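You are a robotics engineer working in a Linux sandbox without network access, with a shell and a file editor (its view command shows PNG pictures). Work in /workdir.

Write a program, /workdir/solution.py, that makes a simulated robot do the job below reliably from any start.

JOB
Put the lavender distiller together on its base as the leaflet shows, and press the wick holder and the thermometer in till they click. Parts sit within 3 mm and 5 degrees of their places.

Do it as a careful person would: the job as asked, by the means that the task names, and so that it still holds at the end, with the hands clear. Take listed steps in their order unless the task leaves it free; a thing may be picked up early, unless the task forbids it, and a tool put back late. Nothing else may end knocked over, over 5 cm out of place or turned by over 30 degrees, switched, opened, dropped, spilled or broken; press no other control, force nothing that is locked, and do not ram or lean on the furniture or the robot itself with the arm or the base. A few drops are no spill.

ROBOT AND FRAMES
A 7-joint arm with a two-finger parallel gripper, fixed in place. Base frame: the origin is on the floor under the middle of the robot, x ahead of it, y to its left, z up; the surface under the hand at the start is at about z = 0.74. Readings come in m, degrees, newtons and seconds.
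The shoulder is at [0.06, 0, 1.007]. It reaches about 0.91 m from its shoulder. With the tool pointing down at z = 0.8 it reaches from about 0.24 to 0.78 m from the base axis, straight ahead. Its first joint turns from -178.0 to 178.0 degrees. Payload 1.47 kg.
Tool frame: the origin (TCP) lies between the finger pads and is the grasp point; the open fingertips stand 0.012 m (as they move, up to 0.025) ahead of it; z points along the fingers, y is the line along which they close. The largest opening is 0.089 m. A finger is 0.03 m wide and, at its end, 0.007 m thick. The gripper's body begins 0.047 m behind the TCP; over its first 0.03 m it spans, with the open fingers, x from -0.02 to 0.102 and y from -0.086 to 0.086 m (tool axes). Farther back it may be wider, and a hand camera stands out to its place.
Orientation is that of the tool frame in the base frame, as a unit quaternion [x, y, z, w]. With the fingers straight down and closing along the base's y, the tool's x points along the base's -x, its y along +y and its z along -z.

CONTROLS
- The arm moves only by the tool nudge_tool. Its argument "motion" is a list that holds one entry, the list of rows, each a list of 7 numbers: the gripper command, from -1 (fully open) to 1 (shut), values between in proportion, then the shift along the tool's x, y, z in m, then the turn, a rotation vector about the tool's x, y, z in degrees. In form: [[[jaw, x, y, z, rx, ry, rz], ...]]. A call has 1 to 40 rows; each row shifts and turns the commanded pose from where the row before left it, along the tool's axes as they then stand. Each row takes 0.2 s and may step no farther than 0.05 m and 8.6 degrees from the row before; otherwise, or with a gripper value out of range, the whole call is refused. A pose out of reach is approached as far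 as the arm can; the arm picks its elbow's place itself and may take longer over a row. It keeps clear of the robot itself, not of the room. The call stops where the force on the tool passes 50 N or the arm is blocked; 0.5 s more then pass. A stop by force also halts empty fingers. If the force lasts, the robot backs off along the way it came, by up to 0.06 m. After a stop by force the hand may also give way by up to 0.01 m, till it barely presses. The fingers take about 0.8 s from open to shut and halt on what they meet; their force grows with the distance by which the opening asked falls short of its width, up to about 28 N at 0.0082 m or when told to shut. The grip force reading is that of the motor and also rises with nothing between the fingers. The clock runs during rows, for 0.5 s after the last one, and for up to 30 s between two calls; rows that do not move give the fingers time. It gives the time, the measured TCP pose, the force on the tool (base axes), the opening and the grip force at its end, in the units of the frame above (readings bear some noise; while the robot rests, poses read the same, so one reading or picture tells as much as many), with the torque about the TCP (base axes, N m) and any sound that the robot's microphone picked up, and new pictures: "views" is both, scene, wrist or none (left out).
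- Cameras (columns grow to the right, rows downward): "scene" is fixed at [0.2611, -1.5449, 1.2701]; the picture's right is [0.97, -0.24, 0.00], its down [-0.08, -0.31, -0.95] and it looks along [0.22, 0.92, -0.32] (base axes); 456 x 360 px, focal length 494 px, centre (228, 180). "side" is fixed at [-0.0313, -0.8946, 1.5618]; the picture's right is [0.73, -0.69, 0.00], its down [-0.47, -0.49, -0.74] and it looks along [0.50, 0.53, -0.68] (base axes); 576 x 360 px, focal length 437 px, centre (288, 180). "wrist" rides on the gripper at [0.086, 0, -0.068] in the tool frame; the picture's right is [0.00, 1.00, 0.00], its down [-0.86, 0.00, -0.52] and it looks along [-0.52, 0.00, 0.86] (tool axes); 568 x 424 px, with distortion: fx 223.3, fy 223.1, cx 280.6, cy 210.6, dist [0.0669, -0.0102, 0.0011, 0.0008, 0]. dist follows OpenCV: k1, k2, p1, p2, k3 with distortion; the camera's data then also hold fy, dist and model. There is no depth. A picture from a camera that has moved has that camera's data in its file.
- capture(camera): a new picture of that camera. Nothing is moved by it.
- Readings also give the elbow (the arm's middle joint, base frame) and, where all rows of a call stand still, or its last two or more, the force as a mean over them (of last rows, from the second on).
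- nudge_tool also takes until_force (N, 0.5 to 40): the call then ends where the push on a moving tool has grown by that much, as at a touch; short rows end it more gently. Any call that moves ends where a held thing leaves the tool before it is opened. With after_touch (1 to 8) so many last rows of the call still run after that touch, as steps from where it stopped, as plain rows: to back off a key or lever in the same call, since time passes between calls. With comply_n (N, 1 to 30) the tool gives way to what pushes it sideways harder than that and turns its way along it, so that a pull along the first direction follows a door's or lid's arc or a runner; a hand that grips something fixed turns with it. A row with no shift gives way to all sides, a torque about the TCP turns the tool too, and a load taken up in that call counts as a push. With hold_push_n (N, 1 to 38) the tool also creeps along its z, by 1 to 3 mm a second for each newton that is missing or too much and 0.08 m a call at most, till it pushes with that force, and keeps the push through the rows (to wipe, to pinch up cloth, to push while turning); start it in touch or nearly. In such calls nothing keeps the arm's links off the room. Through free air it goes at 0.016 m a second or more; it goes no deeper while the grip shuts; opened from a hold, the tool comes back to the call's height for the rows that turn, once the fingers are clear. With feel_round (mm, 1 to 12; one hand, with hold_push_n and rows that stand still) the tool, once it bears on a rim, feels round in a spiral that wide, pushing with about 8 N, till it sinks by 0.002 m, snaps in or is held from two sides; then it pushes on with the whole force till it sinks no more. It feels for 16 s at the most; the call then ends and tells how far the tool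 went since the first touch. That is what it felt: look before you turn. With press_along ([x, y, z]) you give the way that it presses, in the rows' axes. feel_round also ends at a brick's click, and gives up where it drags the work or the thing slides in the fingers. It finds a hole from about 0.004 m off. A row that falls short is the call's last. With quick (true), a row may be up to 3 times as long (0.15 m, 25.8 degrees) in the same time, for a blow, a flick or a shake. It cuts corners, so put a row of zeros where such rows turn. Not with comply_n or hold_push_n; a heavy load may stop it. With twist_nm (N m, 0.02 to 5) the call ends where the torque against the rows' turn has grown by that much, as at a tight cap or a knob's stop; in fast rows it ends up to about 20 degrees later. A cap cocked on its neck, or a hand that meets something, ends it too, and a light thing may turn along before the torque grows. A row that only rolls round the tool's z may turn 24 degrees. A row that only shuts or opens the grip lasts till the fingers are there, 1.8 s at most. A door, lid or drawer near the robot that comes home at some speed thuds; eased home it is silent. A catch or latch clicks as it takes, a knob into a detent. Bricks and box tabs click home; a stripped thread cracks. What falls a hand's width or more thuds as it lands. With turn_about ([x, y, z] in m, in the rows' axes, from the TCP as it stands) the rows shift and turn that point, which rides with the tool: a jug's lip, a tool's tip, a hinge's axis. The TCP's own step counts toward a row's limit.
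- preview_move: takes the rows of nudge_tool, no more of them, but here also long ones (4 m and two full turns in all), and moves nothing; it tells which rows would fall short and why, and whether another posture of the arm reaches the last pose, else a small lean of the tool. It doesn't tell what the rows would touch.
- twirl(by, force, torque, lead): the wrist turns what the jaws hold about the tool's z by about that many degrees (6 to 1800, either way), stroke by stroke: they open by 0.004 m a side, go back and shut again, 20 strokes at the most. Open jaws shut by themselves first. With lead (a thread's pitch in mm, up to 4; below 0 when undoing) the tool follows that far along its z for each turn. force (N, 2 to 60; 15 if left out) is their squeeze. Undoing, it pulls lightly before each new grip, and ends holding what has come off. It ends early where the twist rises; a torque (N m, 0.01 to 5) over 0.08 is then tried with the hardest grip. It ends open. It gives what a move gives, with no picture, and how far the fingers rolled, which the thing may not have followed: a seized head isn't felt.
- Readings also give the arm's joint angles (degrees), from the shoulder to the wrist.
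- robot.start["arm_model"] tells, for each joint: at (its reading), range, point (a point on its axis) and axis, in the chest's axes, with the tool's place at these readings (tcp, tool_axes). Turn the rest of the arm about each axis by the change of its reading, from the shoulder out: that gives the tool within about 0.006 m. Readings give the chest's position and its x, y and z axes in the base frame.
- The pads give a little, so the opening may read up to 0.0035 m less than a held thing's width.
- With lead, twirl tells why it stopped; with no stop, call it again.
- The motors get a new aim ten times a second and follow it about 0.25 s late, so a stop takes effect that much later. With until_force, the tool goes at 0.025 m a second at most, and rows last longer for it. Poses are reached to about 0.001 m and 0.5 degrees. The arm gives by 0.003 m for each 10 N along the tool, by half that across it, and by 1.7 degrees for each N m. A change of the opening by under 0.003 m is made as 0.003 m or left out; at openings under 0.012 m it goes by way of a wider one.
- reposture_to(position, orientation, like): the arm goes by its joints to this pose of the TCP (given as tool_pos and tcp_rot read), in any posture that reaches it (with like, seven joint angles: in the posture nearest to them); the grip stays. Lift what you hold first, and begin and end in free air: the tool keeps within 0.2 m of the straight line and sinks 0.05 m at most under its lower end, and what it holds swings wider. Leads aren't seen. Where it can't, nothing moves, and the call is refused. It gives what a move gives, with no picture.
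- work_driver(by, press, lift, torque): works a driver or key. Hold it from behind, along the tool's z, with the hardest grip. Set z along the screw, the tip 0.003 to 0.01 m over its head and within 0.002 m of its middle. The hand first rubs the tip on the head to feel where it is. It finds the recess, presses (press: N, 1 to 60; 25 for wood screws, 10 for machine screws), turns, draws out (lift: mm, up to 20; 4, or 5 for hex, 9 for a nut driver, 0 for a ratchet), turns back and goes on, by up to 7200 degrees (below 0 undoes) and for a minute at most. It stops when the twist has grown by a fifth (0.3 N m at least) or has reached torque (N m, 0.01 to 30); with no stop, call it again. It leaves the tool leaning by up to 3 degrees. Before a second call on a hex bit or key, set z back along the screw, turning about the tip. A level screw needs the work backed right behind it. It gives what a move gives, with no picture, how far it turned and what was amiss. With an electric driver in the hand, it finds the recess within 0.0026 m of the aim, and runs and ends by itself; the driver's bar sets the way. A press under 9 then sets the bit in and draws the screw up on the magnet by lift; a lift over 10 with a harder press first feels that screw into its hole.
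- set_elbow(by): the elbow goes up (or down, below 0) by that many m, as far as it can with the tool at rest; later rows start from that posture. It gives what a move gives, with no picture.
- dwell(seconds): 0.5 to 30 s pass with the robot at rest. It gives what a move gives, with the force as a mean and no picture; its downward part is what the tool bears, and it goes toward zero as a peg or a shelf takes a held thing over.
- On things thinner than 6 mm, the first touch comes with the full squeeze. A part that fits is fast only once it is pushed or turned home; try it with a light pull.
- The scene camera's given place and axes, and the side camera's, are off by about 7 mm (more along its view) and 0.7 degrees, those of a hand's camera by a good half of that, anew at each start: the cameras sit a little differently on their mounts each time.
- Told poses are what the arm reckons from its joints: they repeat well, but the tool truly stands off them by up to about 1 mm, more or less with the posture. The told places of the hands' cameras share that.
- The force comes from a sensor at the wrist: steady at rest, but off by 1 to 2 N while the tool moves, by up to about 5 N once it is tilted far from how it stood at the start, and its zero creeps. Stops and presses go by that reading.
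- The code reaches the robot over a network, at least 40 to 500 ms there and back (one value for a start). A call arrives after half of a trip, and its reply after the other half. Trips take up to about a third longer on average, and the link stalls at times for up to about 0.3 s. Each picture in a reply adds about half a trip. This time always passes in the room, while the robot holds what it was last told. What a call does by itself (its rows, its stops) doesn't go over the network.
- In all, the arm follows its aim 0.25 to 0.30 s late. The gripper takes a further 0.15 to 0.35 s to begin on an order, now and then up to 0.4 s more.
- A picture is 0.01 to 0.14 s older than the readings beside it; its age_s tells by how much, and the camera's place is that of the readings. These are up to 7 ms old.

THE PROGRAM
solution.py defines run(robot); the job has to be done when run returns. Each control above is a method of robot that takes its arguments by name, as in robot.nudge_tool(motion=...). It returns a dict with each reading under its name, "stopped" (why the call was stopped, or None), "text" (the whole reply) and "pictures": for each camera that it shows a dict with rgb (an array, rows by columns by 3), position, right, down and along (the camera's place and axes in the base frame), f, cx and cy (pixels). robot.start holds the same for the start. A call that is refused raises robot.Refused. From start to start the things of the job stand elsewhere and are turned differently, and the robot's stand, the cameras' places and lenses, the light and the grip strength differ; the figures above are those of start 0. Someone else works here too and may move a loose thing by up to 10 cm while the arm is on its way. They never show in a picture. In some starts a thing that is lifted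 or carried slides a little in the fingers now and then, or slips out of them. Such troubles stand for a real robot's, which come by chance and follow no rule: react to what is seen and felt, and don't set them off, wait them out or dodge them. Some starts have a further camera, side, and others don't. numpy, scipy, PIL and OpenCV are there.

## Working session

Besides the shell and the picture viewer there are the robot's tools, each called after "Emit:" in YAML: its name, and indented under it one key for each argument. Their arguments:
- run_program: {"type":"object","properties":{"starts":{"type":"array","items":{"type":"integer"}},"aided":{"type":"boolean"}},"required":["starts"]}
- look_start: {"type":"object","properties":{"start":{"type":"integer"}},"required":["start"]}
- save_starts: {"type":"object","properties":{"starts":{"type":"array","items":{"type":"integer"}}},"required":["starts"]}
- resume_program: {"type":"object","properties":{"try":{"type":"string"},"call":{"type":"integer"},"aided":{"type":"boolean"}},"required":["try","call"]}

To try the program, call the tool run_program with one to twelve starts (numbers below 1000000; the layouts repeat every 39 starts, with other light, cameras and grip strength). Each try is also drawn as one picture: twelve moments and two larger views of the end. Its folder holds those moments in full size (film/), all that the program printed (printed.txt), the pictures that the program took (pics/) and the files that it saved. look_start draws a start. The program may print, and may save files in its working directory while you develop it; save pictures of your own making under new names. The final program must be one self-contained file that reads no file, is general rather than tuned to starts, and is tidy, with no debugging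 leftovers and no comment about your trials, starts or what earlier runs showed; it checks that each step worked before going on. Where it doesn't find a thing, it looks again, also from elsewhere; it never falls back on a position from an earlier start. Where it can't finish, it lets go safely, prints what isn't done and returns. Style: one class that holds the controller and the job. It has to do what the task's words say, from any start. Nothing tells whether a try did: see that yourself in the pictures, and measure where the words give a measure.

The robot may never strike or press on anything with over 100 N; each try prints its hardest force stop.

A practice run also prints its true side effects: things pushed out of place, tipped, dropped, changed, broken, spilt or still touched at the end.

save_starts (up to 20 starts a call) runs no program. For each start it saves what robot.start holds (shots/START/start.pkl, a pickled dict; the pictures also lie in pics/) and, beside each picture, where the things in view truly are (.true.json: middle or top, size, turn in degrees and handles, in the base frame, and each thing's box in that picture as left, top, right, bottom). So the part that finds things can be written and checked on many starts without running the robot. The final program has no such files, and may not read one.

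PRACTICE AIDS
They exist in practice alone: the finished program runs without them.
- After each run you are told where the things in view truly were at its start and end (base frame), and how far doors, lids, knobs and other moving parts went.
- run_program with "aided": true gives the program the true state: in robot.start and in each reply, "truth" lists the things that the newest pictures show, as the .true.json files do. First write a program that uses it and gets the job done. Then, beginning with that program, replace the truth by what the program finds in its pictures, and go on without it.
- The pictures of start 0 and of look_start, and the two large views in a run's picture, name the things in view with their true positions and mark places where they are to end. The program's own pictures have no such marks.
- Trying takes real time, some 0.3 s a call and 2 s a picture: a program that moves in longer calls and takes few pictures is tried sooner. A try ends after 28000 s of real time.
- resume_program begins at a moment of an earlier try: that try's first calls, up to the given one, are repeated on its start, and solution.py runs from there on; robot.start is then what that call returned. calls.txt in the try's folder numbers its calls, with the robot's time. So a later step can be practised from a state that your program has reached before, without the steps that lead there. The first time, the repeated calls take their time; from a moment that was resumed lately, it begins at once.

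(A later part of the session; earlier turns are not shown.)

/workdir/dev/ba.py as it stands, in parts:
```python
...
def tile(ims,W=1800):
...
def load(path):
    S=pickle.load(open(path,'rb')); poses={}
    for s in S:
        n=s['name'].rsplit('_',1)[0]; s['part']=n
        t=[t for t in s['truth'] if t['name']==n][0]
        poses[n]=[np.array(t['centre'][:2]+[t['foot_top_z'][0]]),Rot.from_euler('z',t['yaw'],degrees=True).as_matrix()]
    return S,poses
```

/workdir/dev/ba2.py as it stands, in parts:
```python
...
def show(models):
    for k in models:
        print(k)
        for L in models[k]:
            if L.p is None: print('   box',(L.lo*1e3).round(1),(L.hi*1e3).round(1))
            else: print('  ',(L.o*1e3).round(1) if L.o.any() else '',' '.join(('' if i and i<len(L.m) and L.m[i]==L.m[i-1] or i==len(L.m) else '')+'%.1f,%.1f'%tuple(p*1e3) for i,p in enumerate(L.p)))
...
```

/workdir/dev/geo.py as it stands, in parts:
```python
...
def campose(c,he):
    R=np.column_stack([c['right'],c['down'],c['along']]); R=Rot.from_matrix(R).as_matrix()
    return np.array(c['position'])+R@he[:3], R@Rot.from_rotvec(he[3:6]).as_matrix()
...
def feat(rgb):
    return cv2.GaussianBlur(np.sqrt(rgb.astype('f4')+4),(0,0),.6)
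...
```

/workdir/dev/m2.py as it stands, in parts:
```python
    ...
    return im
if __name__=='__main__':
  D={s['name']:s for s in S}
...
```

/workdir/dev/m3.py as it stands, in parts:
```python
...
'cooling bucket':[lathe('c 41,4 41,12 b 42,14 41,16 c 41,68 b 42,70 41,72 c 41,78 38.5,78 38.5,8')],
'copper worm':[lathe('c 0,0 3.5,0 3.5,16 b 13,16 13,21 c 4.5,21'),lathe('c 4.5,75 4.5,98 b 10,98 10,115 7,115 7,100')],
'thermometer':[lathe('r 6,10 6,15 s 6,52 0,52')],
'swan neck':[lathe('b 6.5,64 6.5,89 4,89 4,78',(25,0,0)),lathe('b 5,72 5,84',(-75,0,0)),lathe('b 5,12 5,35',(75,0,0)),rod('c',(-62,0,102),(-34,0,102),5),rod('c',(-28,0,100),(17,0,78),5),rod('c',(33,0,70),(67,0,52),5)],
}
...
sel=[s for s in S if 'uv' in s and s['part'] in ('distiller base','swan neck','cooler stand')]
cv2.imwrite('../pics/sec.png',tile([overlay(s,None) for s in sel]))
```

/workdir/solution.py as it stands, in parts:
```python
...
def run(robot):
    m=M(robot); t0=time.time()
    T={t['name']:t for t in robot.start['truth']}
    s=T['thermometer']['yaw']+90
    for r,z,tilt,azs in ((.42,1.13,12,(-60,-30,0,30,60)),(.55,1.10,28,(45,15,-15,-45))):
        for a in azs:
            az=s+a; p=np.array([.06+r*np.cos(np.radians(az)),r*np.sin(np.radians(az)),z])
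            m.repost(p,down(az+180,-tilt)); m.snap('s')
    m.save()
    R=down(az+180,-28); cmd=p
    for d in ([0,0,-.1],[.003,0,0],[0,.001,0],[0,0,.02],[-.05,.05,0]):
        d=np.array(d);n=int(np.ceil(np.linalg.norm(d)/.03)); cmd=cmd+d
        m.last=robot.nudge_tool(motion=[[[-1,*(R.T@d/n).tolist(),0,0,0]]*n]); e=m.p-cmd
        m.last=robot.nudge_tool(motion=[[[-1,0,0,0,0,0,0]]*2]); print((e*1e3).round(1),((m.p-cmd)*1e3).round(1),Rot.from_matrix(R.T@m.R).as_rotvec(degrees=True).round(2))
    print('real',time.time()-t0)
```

View /workdir/pics/sheet.png

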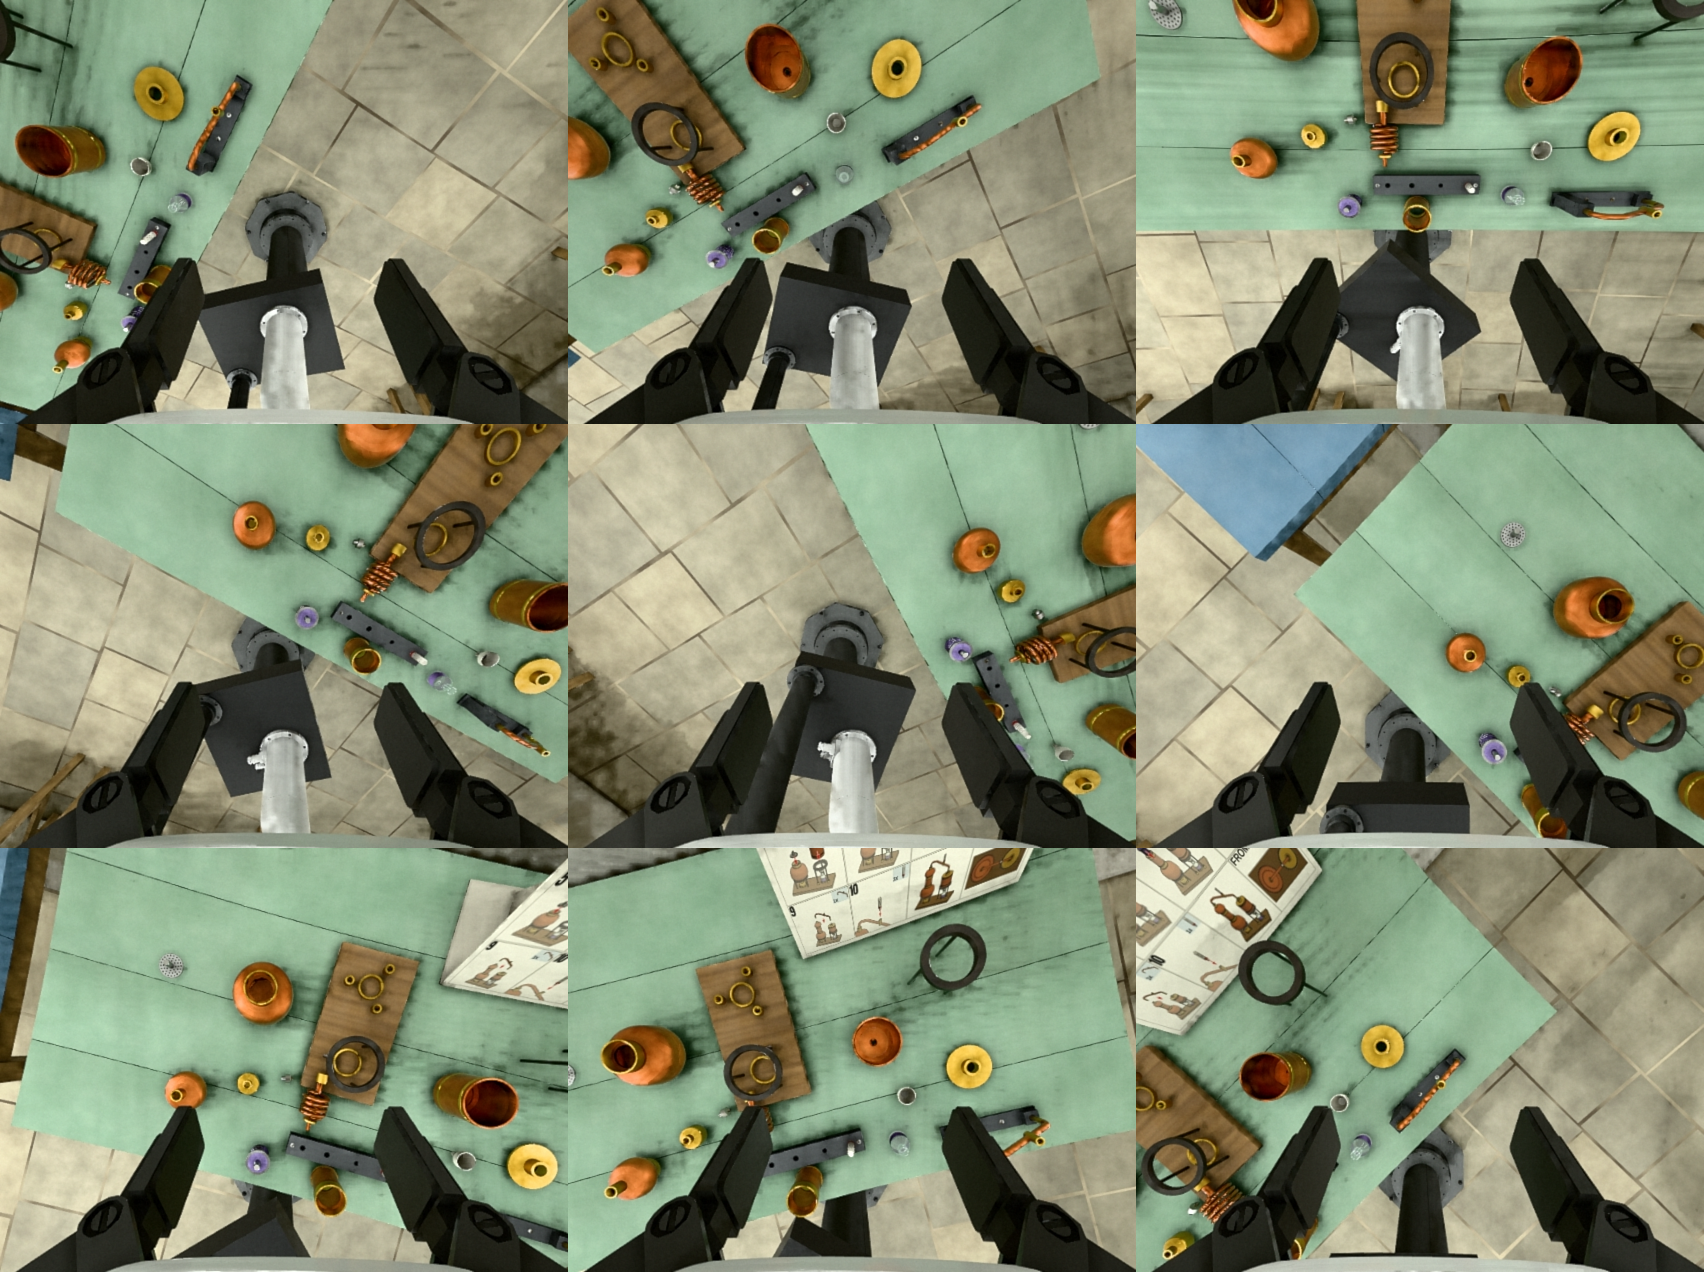

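```bash
cd /workdir
cat > dev/p1_geo.py <<'E'
"""Assembles the lavender distiller on its base, in the order of the leaflet."""

from functools import lru_cache
from types import SimpleNamespace

import cv2
import numpy as np
from numpy.linalg import inv, norm
from scipy.spatial import ConvexHull, cKDTree
from scipy.spatial.transform import Rotation

MM = 0.001
TABLE = 0.74
OPEN = 0.089
UP = np.array([0.0, 0.0, 1.0])


# ---------------------------------------------------------------- poses

def unit(v):
    return v / np.maximum(norm(v, axis=-1, keepdims=True), 1e-12)


def pose(position=(0, 0, 0), axes=np.eye(3)):
    T = np.eye(4)
    T[:3, :3], T[:3, 3] = axes, position
    return T


def turn(axis, degrees):
    return pose(axes=Rotation.from_euler(axis, degrees, degrees=True).as_matrix())


def raised(T, height):
    return pose(UP * height) @ T


def apply(T, points):
    return points @ T[:3, :3].T + T[:3, 3]


def swung(T, pivot, shift, rotvec):
    """T turned about the point pivot, then shifted."""
    R = Rotation.from_rotvec(rotvec).as_matrix()
    return pose(pivot + shift - R @ pivot, R) @ T


def angle(a, b):
    return np.degrees(np.arctan2(norm(np.cross(a, b)), a @ b))


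def heading(v):
    return np.degrees(np.arctan2(v[..., 1], v[..., 0]))


def polar(radius, degrees, z=0.0):
    return np.array([radius * np.cos(np.radians(degrees)), radius * np.sin(np.radians(degrees)), z])


def spaced(a, b, step):
    """Midpoints of equal pieces of at most about step between a and b."""
    n = max(1, round(norm(np.subtract(b, a)) / step))
    return np.add(a, np.multiply.outer((np.arange(n) + 0.5) / n, np.subtract(b, a)))


# ---------------------------------------------------------------- solids (given in mm)

MATERIALS = ['table', 'copper', 'brass', 'wood', 'iron', 'slate', 'steel', 'white', 'violet', 'glass']


def lathe(profile, at=(0, 0, 0), crisp=True):
    """A turned solid. The profile runs from below over the outside to the top: 'material r,z r,z ...'."""
    points, stuff, current = [], [], None
    for word in profile.split():
        if word in MATERIALS:
            current = MATERIALS.index(word)
        else:
            points.append([float(x) * MM for x in word.split(',')])
            stuff.append(current)
    return SimpleNamespace(kind='lathe', points=np.array(points), stuff=np.array(stuff[1:]),
                           frame=pose(np.multiply(at, MM)), crisp=crisp)


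def block(material, low, high, lean=0, crisp=True):
    return SimpleNamespace(kind='block', points=np.array([low, high]) * MM,
                           stuff=np.array([MATERIALS.index(material)]), frame=turn('y', lean), crisp=crisp)


def tube(material, radius, *path):
    """A round bar along a path, kept as a chain of balls."""
    path = np.array(path) * MM
    chain = np.vstack([spaced(a, b, 0.7 * radius * MM) for a, b in zip(path, path[1:])])
    return SimpleNamespace(kind='tube', points=chain, radius=radius * MM,
                           stuff=np.array([MATERIALS.index(material)]), frame=np.eye(4), crisp=True)


def thirds(radius, x=0):
    return [polar(radius, a) + [x, 0, 0] for a in (90, 210, 330)]


def legs(radius, x, low, high):
    return [tube('iron', 3, p + UP * (low + 2), p + UP * high) for p in thirds(radius, x)]


SHAPES = {
    'leaflet': [block('white', (0, -205, 0), (3, 205, 300), lean=31)],
    'base': [block('wood', (-144.5, -74.5, 0), (144.5, 74.5, 15.5)),
             lathe('iron 39.6,64.7 49.7,64.7 49.7,71.7 39.6,71.7 39.6,64.7', (-75, 0, 0)),
             lathe('brass 26.8,15.8 26.8,20.4 23.8,20.4 23.8,15.8', (-75, 0, 0)),
             lathe('brass 23,15.8 23,20.8 19.6,20.8 19.6,15.8', (75, 0, 0)),
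             *[lathe('brass 8.4,15.8 8.4,27.8 5.1,27.8 5.1,15.8', p) for p in thirds(43, 75)],
             *legs(44.7, -75, 16, 65)],
    'rack': [block('slate', (-200, -19, 0), (20, 19, 20))],
    'cradle': [block('slate', (-90, -14, 0), (90, 14, 6)), block('slate', (-88, -13, 6), (-62, 13, 80)),
               block('slate', (62, -13, 6), (88, 13, 20))],
    'burner': [lathe('brass 0,0 21.6,0 21.6,16 9,20.3 9,28.9 5.8,28.9 5.8,18.5 0,18.5')],
    'flask': [lathe('violet 18,8.5 18,25.4'), lathe('glass 0,0 17.7,0 17.7,30 9,42 9,56 0,56', crisp=False)],
    'wick holder': [lathe('steel 0,0 5,0 5,8 9,8 9,18 3.3,18 3.3,23 0,23')],
    'funnel': [lathe('steel 0,0 4.1,0 4.1,11 8,11 17,24 17,31.2 15.3,31.2 15.3,26 7,14 0,14')],
    'pot': [lathe('copper 0,0 36,0 36,4 48.9,11 56.5,23 55.2,39.5 53,51 41.4,61.6 27.6,69 27.6,73 '
                  'brass 27.6,85 25,85 25,73 copper 19.5,73 19.5,66 0,5')],
    'stand': [lathe('iron 35.8,92 47.6,92 47.6,101.9 35.8,101.9 35.8,92'), *legs(42.8, 0, 0, 93)],
    'sieve': [lathe('steel 0,0 23.8,0 23.8,2.3 5.2,2.3 5.2,21 0,21')],
    'bucket': [lathe('copper 0,0 34.5,0 34.5,5 41.6,5 41.6,77.6 39,77.6 39,7.8 5,7.8 5,0'),
               lathe('brass 41.6,15 42.4,17 41.6,19', crisp=False),
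               lathe('brass 41.6,68.5 42.4,70.5 41.6,72.5', crisp=False)],
    'column': [lathe('brass 15,0 23.3,0 23.3,8.5 27.6,8.5 27.6,12.3 copper 25.5,12.3 25.5,56 28,56 28,59.8 '
                     'brass 28,71.9 25.1,71.9 25.1,59 copper 20.3,59 20.3,12 15,12')],
    'worm': [lathe('copper 0,0 3.5,0 3.5,18 brass 13.2,18 13.2,21.2 0,21.2'),
             lathe('copper 4.4,74 4.4,98 brass 10.3,98 10.3,115 7.9,115 7.9,101 0,101'),
             tube('copper', 3.3, *[polar(23.2, 36 * (z - 26), z) for z in np.arange(26, 74, 0.25)])],
    'basket': [lathe('violet 0,0 18.3,0 18.3,36.5 steel 23.6,36.5 23.6,38.4 18.9,38.4 violet 5.2,38.4 '
                     'steel 5.2,55.9 0,55.9')],
    'lid': [lathe('brass 11.2,0 37.3,0 37.3,5.5 42.9,5.5 42.9,8.8 16,8.8 16,21.7 11.2,21.7 11.2,0')],
    'helmet': [lathe('brass 0,0 23.2,0 23.2,8.7 27.5,8.7 27.5,12.6 copper 26.2,12.6 34.4,21.2 38.2,27 34.9,40.5 '
                     '25.5,46.8 10.4,53 brass 10.4,69.7 8,69.7 8,56 0,56')],
    'swan neck': [tube('copper', 4.8, (-75, 0, 84), (-74.5, 0, 90), (-70, 0, 97.5), (-63, 0, 101), (-34, 0, 101),
                       (-28, 0, 98), (67, 0, 51.5), (73, 0, 46.5), (75, 0, 40), (75, 0, 35)),
                  lathe('brass 0,60 4.8,60 4.8,84', (-75, 0, 0)), lathe('brass 0,0 4.8,0 4.8,35', (75, 0, 0)),
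                  lathe('brass 0,65.5 6.9,65.5 6.9,90 4.4,90 4.4,79 0,79', (25.5, 0, 0))],
    'thermometer': [lathe('steel 0,0 3.6,0 3.6,10 copper 6.2,10 6.2,16.3 white 6.2,51.5 0,51.5')],
}


def hit(solid, origin, rays):
    """For rays from one origin, in the solid's frame: the parameter of the first hit and its material."""
    with np.errstate(all='ignore'):
        if solid.kind == 'block':
            a, b = (solid.points[:, None] - origin) / rays
            enter, leave = np.minimum(a, b).max(1), np.maximum(a, b).min(1)
            t = np.where((enter <= leave) & (enter > 0), enter, np.inf)[:, None]
        elif solid.kind == 'tube':
            balls, length = solid.points - origin, norm(rays, axis=1)[:, None]
            along = rays @ balls.T / length
            t = (along - np.sqrt(solid.radius ** 2 - (balls ** 2).sum(1) + along ** 2)) / length
            t = np.where(t > 0, t, np.inf).min(1, keepdims=True)
        else:
            (r, z), (dr, dz) = solid.points[:-1].T, np.diff(solid.points, axis=0).T
            dz = np.where(np.abs(dz) < 2e-5, 2e-5, dz)
            r0, r1 = r + dr / dz * (origin[2] - z), dr / dz * rays[:, 2:]
            a = (rays[:, :2] ** 2).sum(1)[:, None] - r1 ** 2
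            b = (rays[:, :2] @ origin[:2])[:, None] - r0 * r1
            root = np.sqrt(b * b - a * (origin[:2] @ origin[:2] - r0 ** 2))
            t = np.full(a.shape, np.inf)
            for s in ((-b - root) / a, (-b + root) / a):
                share = (origin[2] + s * rays[:, 2:] - z) / dz
                t = np.where((share >= 0) & (share <= 1) & (s > 0) & (s < t), s, t)
    return t.min(1), solid.stuff[t.argmin(1)]


def cast(solids, T, origin, rays):
    """First hits of rays on the opaque solids of a thing that stands at T."""
    first, stuff = np.full(len(rays), np.inf), np.zeros(len(rays), int)
    for solid in solids:
        if MATERIALS[solid.stuff[0]] != 'glass':
            back = inv(T @ solid.frame)
            t, material = hit(solid, apply(back, origin), rays @ back[:3, :3].T)
            first, stuff = np.minimum(t, first), np.where(t < first, material, stuff)
    return first, stuff


def outline(solid, eye, step):
    """Points, tangents and normals of the creases and contours that a solid shows to the eye."""
    points, pieces = solid.points, []
    if solid.kind == 'tube':
        along = unit(np.gradient(points, axis=0))
        side = unit(np.cross(along, points - eye))
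        pieces = [(points + s * solid.radius * side, along, s * side) for s in (-1, 1)]
    elif solid.kind == 'block':
        for k, axis in enumerate(np.eye(3)):
            for signs in ((-1, -1), (-1, 1), (1, -1), (1, 1)):
                out = np.roll((0, *signs), k)
                start = np.where(out > 0, points[1], points[0])
                line = spaced(start, start + axis * (points[1] - points[0]), 2 * step)
                pieces.append((line, axis + 0 * line, unit(out) + 0 * line))
    else:
        faces = unit(np.diff(points, axis=0)[:, ::-1] * [1, -1])
        distance, bearing = max(norm(eye[:2]), 1e-9), np.arctan2(eye[1], eye[0])
        for k, (r, z) in enumerate(points):
            a, b = max(k - 1, 0), min(k, len(faces) - 1)
            phi = np.linspace(0, 2 * np.pi, int(2 * np.pi * r / step), endpoint=False)
            front = [faces[j, 0] * (distance * np.cos(phi - bearing) - r) + faces[j, 1] * (eye[2] - z) > 0
                     for j in (a, b)]
            crease = a == b or faces[a] @ faces[b] < 0.8 or solid.stuff[a] != solid.stuff[b]
            phi = phi[(front[0] | front[1]) if crease else (front[0] ^ front[1])]
            radial, out = np.column_stack([np.cos(phi), np.sin(phi), 0 * phi]), unit(faces[a] + faces[b])
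            pieces.append((radial * r + UP * z, np.cross(UP, radial), radial * out[0] + UP * out[1]))
        for a, b, (nr, nz) in zip(points, points[1:], faces):
            cosine = (a[0] - nz / nr * (eye[2] - a[1])) / distance if nr > 1e-3 else 1
            if abs(cosine) < 1:
                for sign in (-1, 1):
                    plane = np.array([polar(1, np.degrees(bearing + sign * np.arccos(cosine))), UP])
                    line = spaced(a, b, step) @ plane
                    pieces.append((line, unit(b - a) @ plane + 0 * line, [nr, nz] @ plane + 0 * line))
    return [np.vstack(column) for column in zip(*pieces)]


def skin(solid, step):
    """Points on a solid's surface, in its thing's frame, and their materials."""
    points, pieces = solid.points, []
    if solid.kind == 'tube':
        along = unit(np.gradient(points, axis=0))
        side = unit(np.cross(along, [0.05, 1, 0]))
        ring = [points + solid.radius * (np.cos(a) * side + np.sin(a) * np.cross(along, side))
                for a in np.arange(8) * np.pi / 4]
        pieces = [(np.stack(ring, 1)[::max(1, int(step / solid.radius))].reshape(-1, 3), solid.stuff[0])]
    elif solid.kind == 'block':
        ticks = [np.linspace(a, b, 2 + int((b - a) / step)) for a, b in points.T]
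        grid = np.stack(np.meshgrid(*ticks), -1).reshape(-1, 3)
        pieces = [(grid[((grid == points[0]) | (grid == points[1])).any(1)], solid.stuff[0])]
    else:
        for a, b, stuff in zip(points, points[1:], solid.stuff):
            for r, z in np.linspace(a, b, 2 + int(norm(b - a) / step)):
                phi = np.linspace(0, 2 * np.pi, 1 + int(2 * np.pi * r / step), endpoint=False)
                pieces.append((np.column_stack([r * np.cos(phi), r * np.sin(phi), z + 0 * phi]), stuff))
    return (apply(solid.frame, np.vstack([p for p, _ in pieces])),
            np.concatenate([np.full(len(p), stuff) for p, stuff in pieces]))


@lru_cache(None)
def cloud(name, step=0.003):
    return np.vstack([skin(solid, step)[0] for solid in SHAPES[name]])


@lru_cache(None)
def middle(name):
    return (cloud(name).min(0) + cloud(name).max(0)) / 2


@lru_cache(None)
def rests(name):
    """The ways in which a turned part can lie on a flat top, upright first, with its middle over the origin."""
    points = cloud(name)
    section = np.column_stack([norm(points[:, :2], axis=1), points[:, 2]])
    section = np.vstack([section, section * [-1, 1]])
    hull, weight, found = ConvexHull(section), np.array([0, points[:, 2].mean()]), {0: np.eye(4)}
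    for (i, j), (nr, nz, _) in zip(hull.simplices, hull.equations):
        edge, tilt = section[j] - section[i], round(np.degrees(np.arctan2(nr, -nz)))
        if 20 < abs(tilt) and (nr > 0 or abs(tilt) == 180) and -0.1 < (weight - section[i]) @ edge / (edge @ edge) < 1.1:
            T = turn('y', abs(tilt))
            found[abs(tilt)] = pose([-apply(T, middle(name))[0], 0, -apply(T, points)[:, 2].min()]) @ T
    return [found[tilt] for tilt in sorted(found)]


# ---------------------------------------------------------------- the hand (tool frame)

def tip(width):
    """How far the fingertips stand ahead of the TCP at an opening."""
    return np.sqrt(0.055 ** 2 - (width / 2 - 0.009) ** 2) - 0.030


def finger_boxes(inner, outer):
    """Boxes (low and high corner) that the fingers sweep between two openings."""
    front, back, y0, y1 = max(tip(inner), tip(outer)), min(tip(inner), tip(outer)), inner / 2, outer / 2
    right = np.array([[[-0.015, y0, back - 0.018], [0.015, y1 + 0.007, front]],
                      [[-0.015, y0, back - 0.040], [0.015, y1 + 0.012, front - 0.017]],
                      [[-0.016, y0 + 0.002, back - 0.074], [0.016, y1 + 0.036, front - 0.045]]])
    return np.concatenate([right, np.sort(right * [1, -1, 1], axis=1)])


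def body_boxes(width):
    side = width / 2 + 0.042
    return np.array([[[-0.021, -side, -0.100], [0.021, side, -0.047]],
                     [[-0.042, -0.052, -0.250], [0.042, 0.052, -0.077]],
                     [[0.020, -0.030, -0.125], [0.104, 0.030, -0.047]]])


def corners(boxes):
    pick = np.array(np.meshgrid(*[(0, 1)] * 3)).reshape(3, -1).T
    return np.where(pick, boxes[:, None, 1], boxes[:, None, 0])


def box_gap(boxes, points):
    """Least signed distance between any of the boxes and any of the points."""
    if not len(points):
        return 1.0
    out = np.abs(points[:, None] - boxes.mean(1)) - (boxes[:, 1] - boxes[:, 0]) / 2
    return (norm(np.maximum(out, 0), axis=2) + np.minimum(out.max(2), 0)).min()


# ---------------------------------------------------------------- pictures

def project(lens, points):
    """Pixels of points in the camera's frame; far outside the picture for points that it cannot show."""
    depth = np.maximum(points[..., 2], 1e-4)
    x, y = np.clip(points[..., 0] / depth, -1.7, 1.7), np.clip(points[..., 1] / depth, -1.4, 1.4)
    k1, k2, p1, p2, k3 = lens.dist
    r = x * x + y * y
    gain = 1 + r * (k1 + r * (k2 + r * k3))
    return np.stack([lens.f[0] * (x * gain + 2 * p1 * x * y + p2 * (r + 2 * x * x)) + lens.centre[0],
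                     lens.f[1] * (y * gain + p1 * (r + 2 * y * y) + 2 * p2 * x * y) + lens.centre[1]], -1)


def make_lens(picture):
    f, centre = (picture['f'], picture.get('fy', picture['f'])), (picture['cx'], picture['cy'])
    dist = [float(k) for k in picture.get('dist', np.zeros(5))]
    rows, columns = picture['rgb'].shape[:2]
    pixels = np.stack(np.meshgrid(np.arange(columns), np.arange(rows)), -1).astype(float)
    matrix = np.array([[f[0], 0, centre[0]], [0, f[1], centre[1]], [0, 0, 1]])
    flat = cv2.undistortPoints(pixels.reshape(-1, 1, 2), matrix, np.array(dist)).reshape(rows, columns, 2)
    return SimpleNamespace(f=f, centre=centre, dist=dist, size=np.array([columns, rows]),
                           rays=np.dstack([flat, np.ones((rows, columns))]))


def cover(lens, point_sets, margin):
    """Mask of the pixels that convex bodies cover, each given by points in the camera's frame."""
    mask = np.zeros(lens.size[::-1], np.uint8)
    for points in point_sets:
        if (points[:, 2] > 0.01).any():
            pixels = project(lens, points[points[:, 2] > 0.01])
            cv2.fillConvexPoly(mask, cv2.convexHull(np.round(pixels).astype(np.int32)), 1)
    return cv2.dilate(mask, np.ones((2 * margin + 1,) * 2, np.uint8)) > 0


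def pixel_index(lens, pixels):
    """Rows and columns for looking pixels up; those outside the picture fall on its border."""
    cells = np.clip(pixels + 0.5, 0, lens.size - 1).astype(int)
    return cells[..., 1], cells[..., 0]


def tints(rgb):
    """Per pixel: log red over green, log blue over green, and log brightness."""
    logs = np.log(cv2.GaussianBlur(rgb.astype(np.float32), (0, 0), 0.6) + 12)
    return np.dstack([logs[..., 0] - logs[..., 1], logs[..., 2] - logs[..., 1], logs.mean(2)])


def greenish(tint):
    return (tint[..., 0] < -0.08) & (tint[..., 0] + tint[..., 1] < -0.2) & (tint[..., 2] > 4.0)


def find_edges(image, pixels, normals, reach):
    """Offset along each normal to the likeliest edge within reach pixels, and a weight for its strength."""
    steps = np.arange(-reach - 1, reach + 1.01, 0.5)
    profile = 0
    for side in (-1, 0, 1):
        at = ((pixels + side * normals[:, ::-1] * [1, -1])[:, None] + steps[:, None] * normals[:, None]).astype('f4')
        profile = profile + cv2.remap(image, at[..., 0], at[..., 1], cv2.INTER_CUBIC,
                                      borderMode=cv2.BORDER_REPLICATE) / 3
    slope, steps = norm(profile[:, 2:] - profile[:, :-2], axis=2), steps[2:-2]
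    before, at, after = slope[:, :-2], slope[:, 1:-1], slope[:, 2:]
    merit = ((at >= before) & (at > after)) * np.minimum(at, 3) * np.exp(-0.5 * (steps / (0.6 * reach)) ** 2)
    best = np.arange(len(merit)), merit.argmax(1)
    bend = np.minimum(before[best] - 2 * at[best] + after[best], -1e-6)
    offset = steps[best[1]] + np.clip(0.25 * (before[best] - after[best]) / bend, -0.5, 0.5)
    return offset, (merit[best] > 0) * np.clip((at[best] - 0.3) / 1.2, 0, 1)
E
cd dev; cat > m4.py <<'E'
from p1_geo import *
import p1_geo as G, pickle, geo
from scipy.optimize import minimize
from ba import tile
S,models,P,hes=pickle.load(open('ba.pkl','rb'))
def V(s):
    C,R=geo.campose(s['pic'],hes[s['run']]); return SimpleNamespace(cam=pose(C+s['dv'],R),lens=make_lens(s['pic']),F=geo.feat(s['pic']['rgb']),rgb=s['pic']['rgb'],run=s['run'])
def edges(solids,use,T,v,reach):
    eye=apply(inv(T),v.cam[:3,3]); out=[]
    for so in use:
        p,t,n=outline(so,apply(inv(so.frame),eye),.0015); R=so.frame[:3,:3]; out.append((apply(so.frame,p),t@R.T,n@R.T))
    p,t,n=[np.vstack(c) for c in zip(*out)]
    vis=cast(solids,np.eye(4),eye,p+n*.0003-eye)[0]>.999
    M=inv(v.cam)@T; X=apply(M,p[vis]); uv=project(v.lens,X); tg=unit(project(v.lens,X+1e-5*t[vis]@M[:3,:3].T)-uv)
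    ok=(uv>5).all(1)&(uv<[562,390]).all(1)&~((uv[:,1]>245)&(np.abs(uv[:,0]-276)>80))
    d,w=find_edges(v.F,uv[ok],tg[ok][:,::-1]*[1,-1],reach); return uv[ok],d,w
def sc(solids,use,Ts,vs,reach):
    r=[edges(solids,use,Ts[v.run],v,reach) for v in vs]
    return -np.mean(np.concatenate([w*np.exp(-.5*(d/(reach*.3))**2) for _,d,w in r]))
def ov(solids,Ts,vs):
    ims=[]
    for v in vs:
        uv,d,w=edges(solids,solids,Ts[v.run],v,2); a=np.maximum(uv.min(0).astype(int)-6,0); b=uv.max(0).astype(int)+6
        im=v.rgb[a[1]:b[1],a[0]:b[0],::-1]; k=330/max(im.shape[:2]); im=cv2.resize(im,None,fx=k,fy=k,interpolation=cv2.INTER_CUBIC)
        for u in uv: cv2.circle(im,tuple(((u-a+.5)*k).astype(int).tolist()),0,(255,0,0),-1)
        ims.append(im)
    return ims
if __name__=='__main__':
    ims=[]
    vs=[V(s) for s in S if s['part']=='copper worm']; Ts=[pose(*P[r,'copper worm']) for r in (0,1)]
    def worm(x): return SHAPES['worm'][:2]+[tube('copper',x[3],*[polar(x[2],x[0]+360/x[1]*(z-50),z) for z in np.arange(27,73,.25)])]
    ph=min(range(0,360,15),key=lambda a:(lambda w:sc(w,w[2:],Ts,vs,3))(worm([a,10,23.2,3.3])))
    r=minimize(lambda x:(lambda w:sc(w,w[2:],Ts,vs,2))(worm(x)),[ph,10,23.2,3.3],method='Nelder-Mead',options=dict(initial_simplex=np.array([ph,10,23.2,3.3])+np.vstack([np.zeros(4),np.diag([10,.3,.4,.3])]),maxfev=120)); print('worm',r.x,r.fun); ims+=ov(worm(r.x),Ts,vs)
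    def nm(f,x0,st,n=200):
        x0=np.array(x0,float)
        for reach in (5,2):
            x0=minimize(lambda x:f(x,reach),x0,method='Nelder-Mead',options=dict(initial_simplex=x0+np.vstack([0*x0,np.eye(len(x0))*st*reach/3]),maxfev=n)).x
        print(x0.round(1),f(x0,2)); return x0
    vs=[V(s) for s in S if s['part']=='thermometer']; Ts=[raised(pose(*P[r,'thermometer']),-.01) for r in (0,1)]
    rack=lambda x:[block('slate',(x[0],-x[2],0),(x[1],x[2],x[3]))]
    x=nm(lambda x,re:sc(rack(x),rack(x),Ts,vs,re),[-190,20,19,20],2); ims+=ov(rack(x),Ts,vs[-2:])
    vs=[V(s) for s in S if s['part']=='swan neck']; Ts=[raised(pose(*P[r,'swan neck']),-.006) for r in (0,1)]
    cr=lambda x:[block('slate',(-x[0],-x[1],0),(x[0],x[1],x[2])),block('slate',(-75-x[3],-x[3],x[2]),(-75+x[3],x[3],x[4])),block('slate',(75-x[3],-x[3],x[2]),(75+x[3],x[3],x[5]))]
    x=nm(lambda x,re:sc(cr(x),cr(x),Ts,vs,re),[90,14,6,13,80,20],2); ims+=ov(cr(x),Ts,vs[3:5])
    ims+=ov(SHAPES['swan neck'],[raised(T,.0055) for T in Ts],vs[3:5])
    vs=[V(s) for s in S if s['part']=='wick holder'][:3]
    wk=lambda x:[lathe(f'steel 0,0 {x[0]},0 {x[0]},{x[1]} 8.9,{x[1]} 8.9,{x[2]} {x[3]},{x[2]} {x[3]},23 0,23')]
    for yaw in (73,-107):
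        Tw=lambda x:[pose([.4703+x[4]*MM,-.3315+x[5]*MM,.7485])@turn('z',yaw+x[6])@turn('y',90)@pose([0,0,-.0115])]
        x=nm(lambda x,re:sc(wk(x),wk(x),Tw(x),vs,re),[5,8,18,3.3,0,0,0],.5); ims+=ov(wk(x),Tw(x),vs[:1])
    cv2.imwrite('../pics/sec.png',tile(ims))
    for n in SHAPES: print(n,len(cloud(n)),[round(angle(T[:3,2],UP)) for T in rests(n)],end='; ')
E
time python3 m4.py
```

```text
worm [134.08698879  10.02470496  23.88840176   3.14766741] -0.5580201774375497
[-190.2   24.5   19.8   19.4] -0.5989108684394117
[92.8 15.6  5.3 13.1 78.  17.5] -0.584200620994938
[ 6.3  5.3 18.3  4.   0.  -0.1  0.5] -0.2936852346163416
[ 4.7  8.3 17.5  2.7  0.4 -0.   0.8] -0.45233500036622715
leaflet 28628 [0, 78, 180]; base 15177 [0, 90, 180]; rack 3144 [0, 90, 180]; cradle 3056 [0, 92, 180]; burner 935 [0, 90, 134, 180]; flask 1191 [0, 90, 109, 180]; wick holder 274 [0, 63, 90, 139, 180]; funnel 773 [0, 62, 180]; pot 6295 [0, 40, 58, 101, 127, 180]; stand 2785 [0, 89, 180]; sieve 682 [0, 135, 180]; bucket 6888 [0, 90, 180]; column 3731 [0, 90, 180]; worm 3873 [0, 90, 180]; basket 1320 [0, 82, 136, 180]; lid 2401 [0, 90, 180]; helmet 2877 [0, 61, 104, 130, 180]; swan neck 993 [0, 90, 108, 180]; thermometer 323 [0, 90, 180]; 
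real	0m14.751s
user	0m16.346s
sys	0m0.500s
```

View /workdir/pics/sec.png

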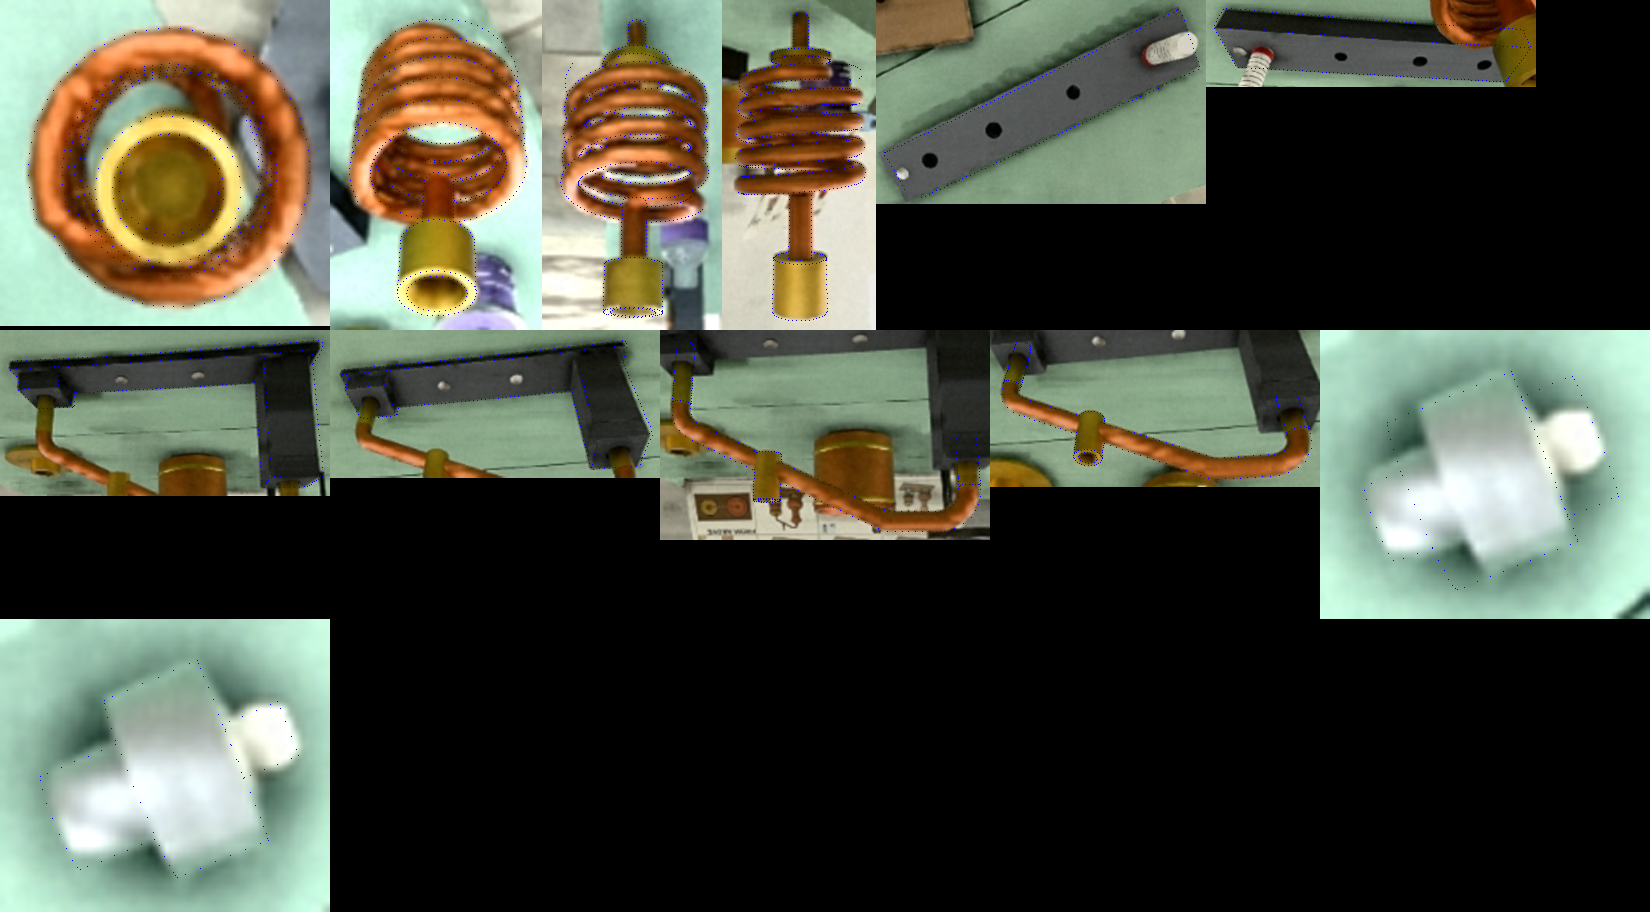

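```bash
cd /workdir; ls; ls dev; wc dev/*.py
```

```text
dev
pics
runs
shots
solution.py
start0
ba.pkl
ba.py
ba2.py
cam.py
e1.py
geo.py
he6.npy
kin.py
lay.py
m1.py
m2.py
m3.py
m4.py
measured_dims.txt
mv.py
p1_geo.py
v1.py
   83   284  4851 dev/ba.py
   84   330  5279 dev/ba2.py
   26    67  1332 dev/cam.py
   16    38   876 dev/e1.py
   95   275  4927 dev/geo.py
   33    69  1503 dev/kin.py
   17    65   846 dev/lay.py
   17    99  1226 dev/m1.py
   31    82  1611 dev/m2.py
   36   294  2775 dev/m3.py
   52   208  3757 dev/m4.py
   57   172  3146 dev/mv.py
  365  2318 17985 dev/p1_geo.py
   12    36   512 dev/v1.py
  924  4337 50626 total
```

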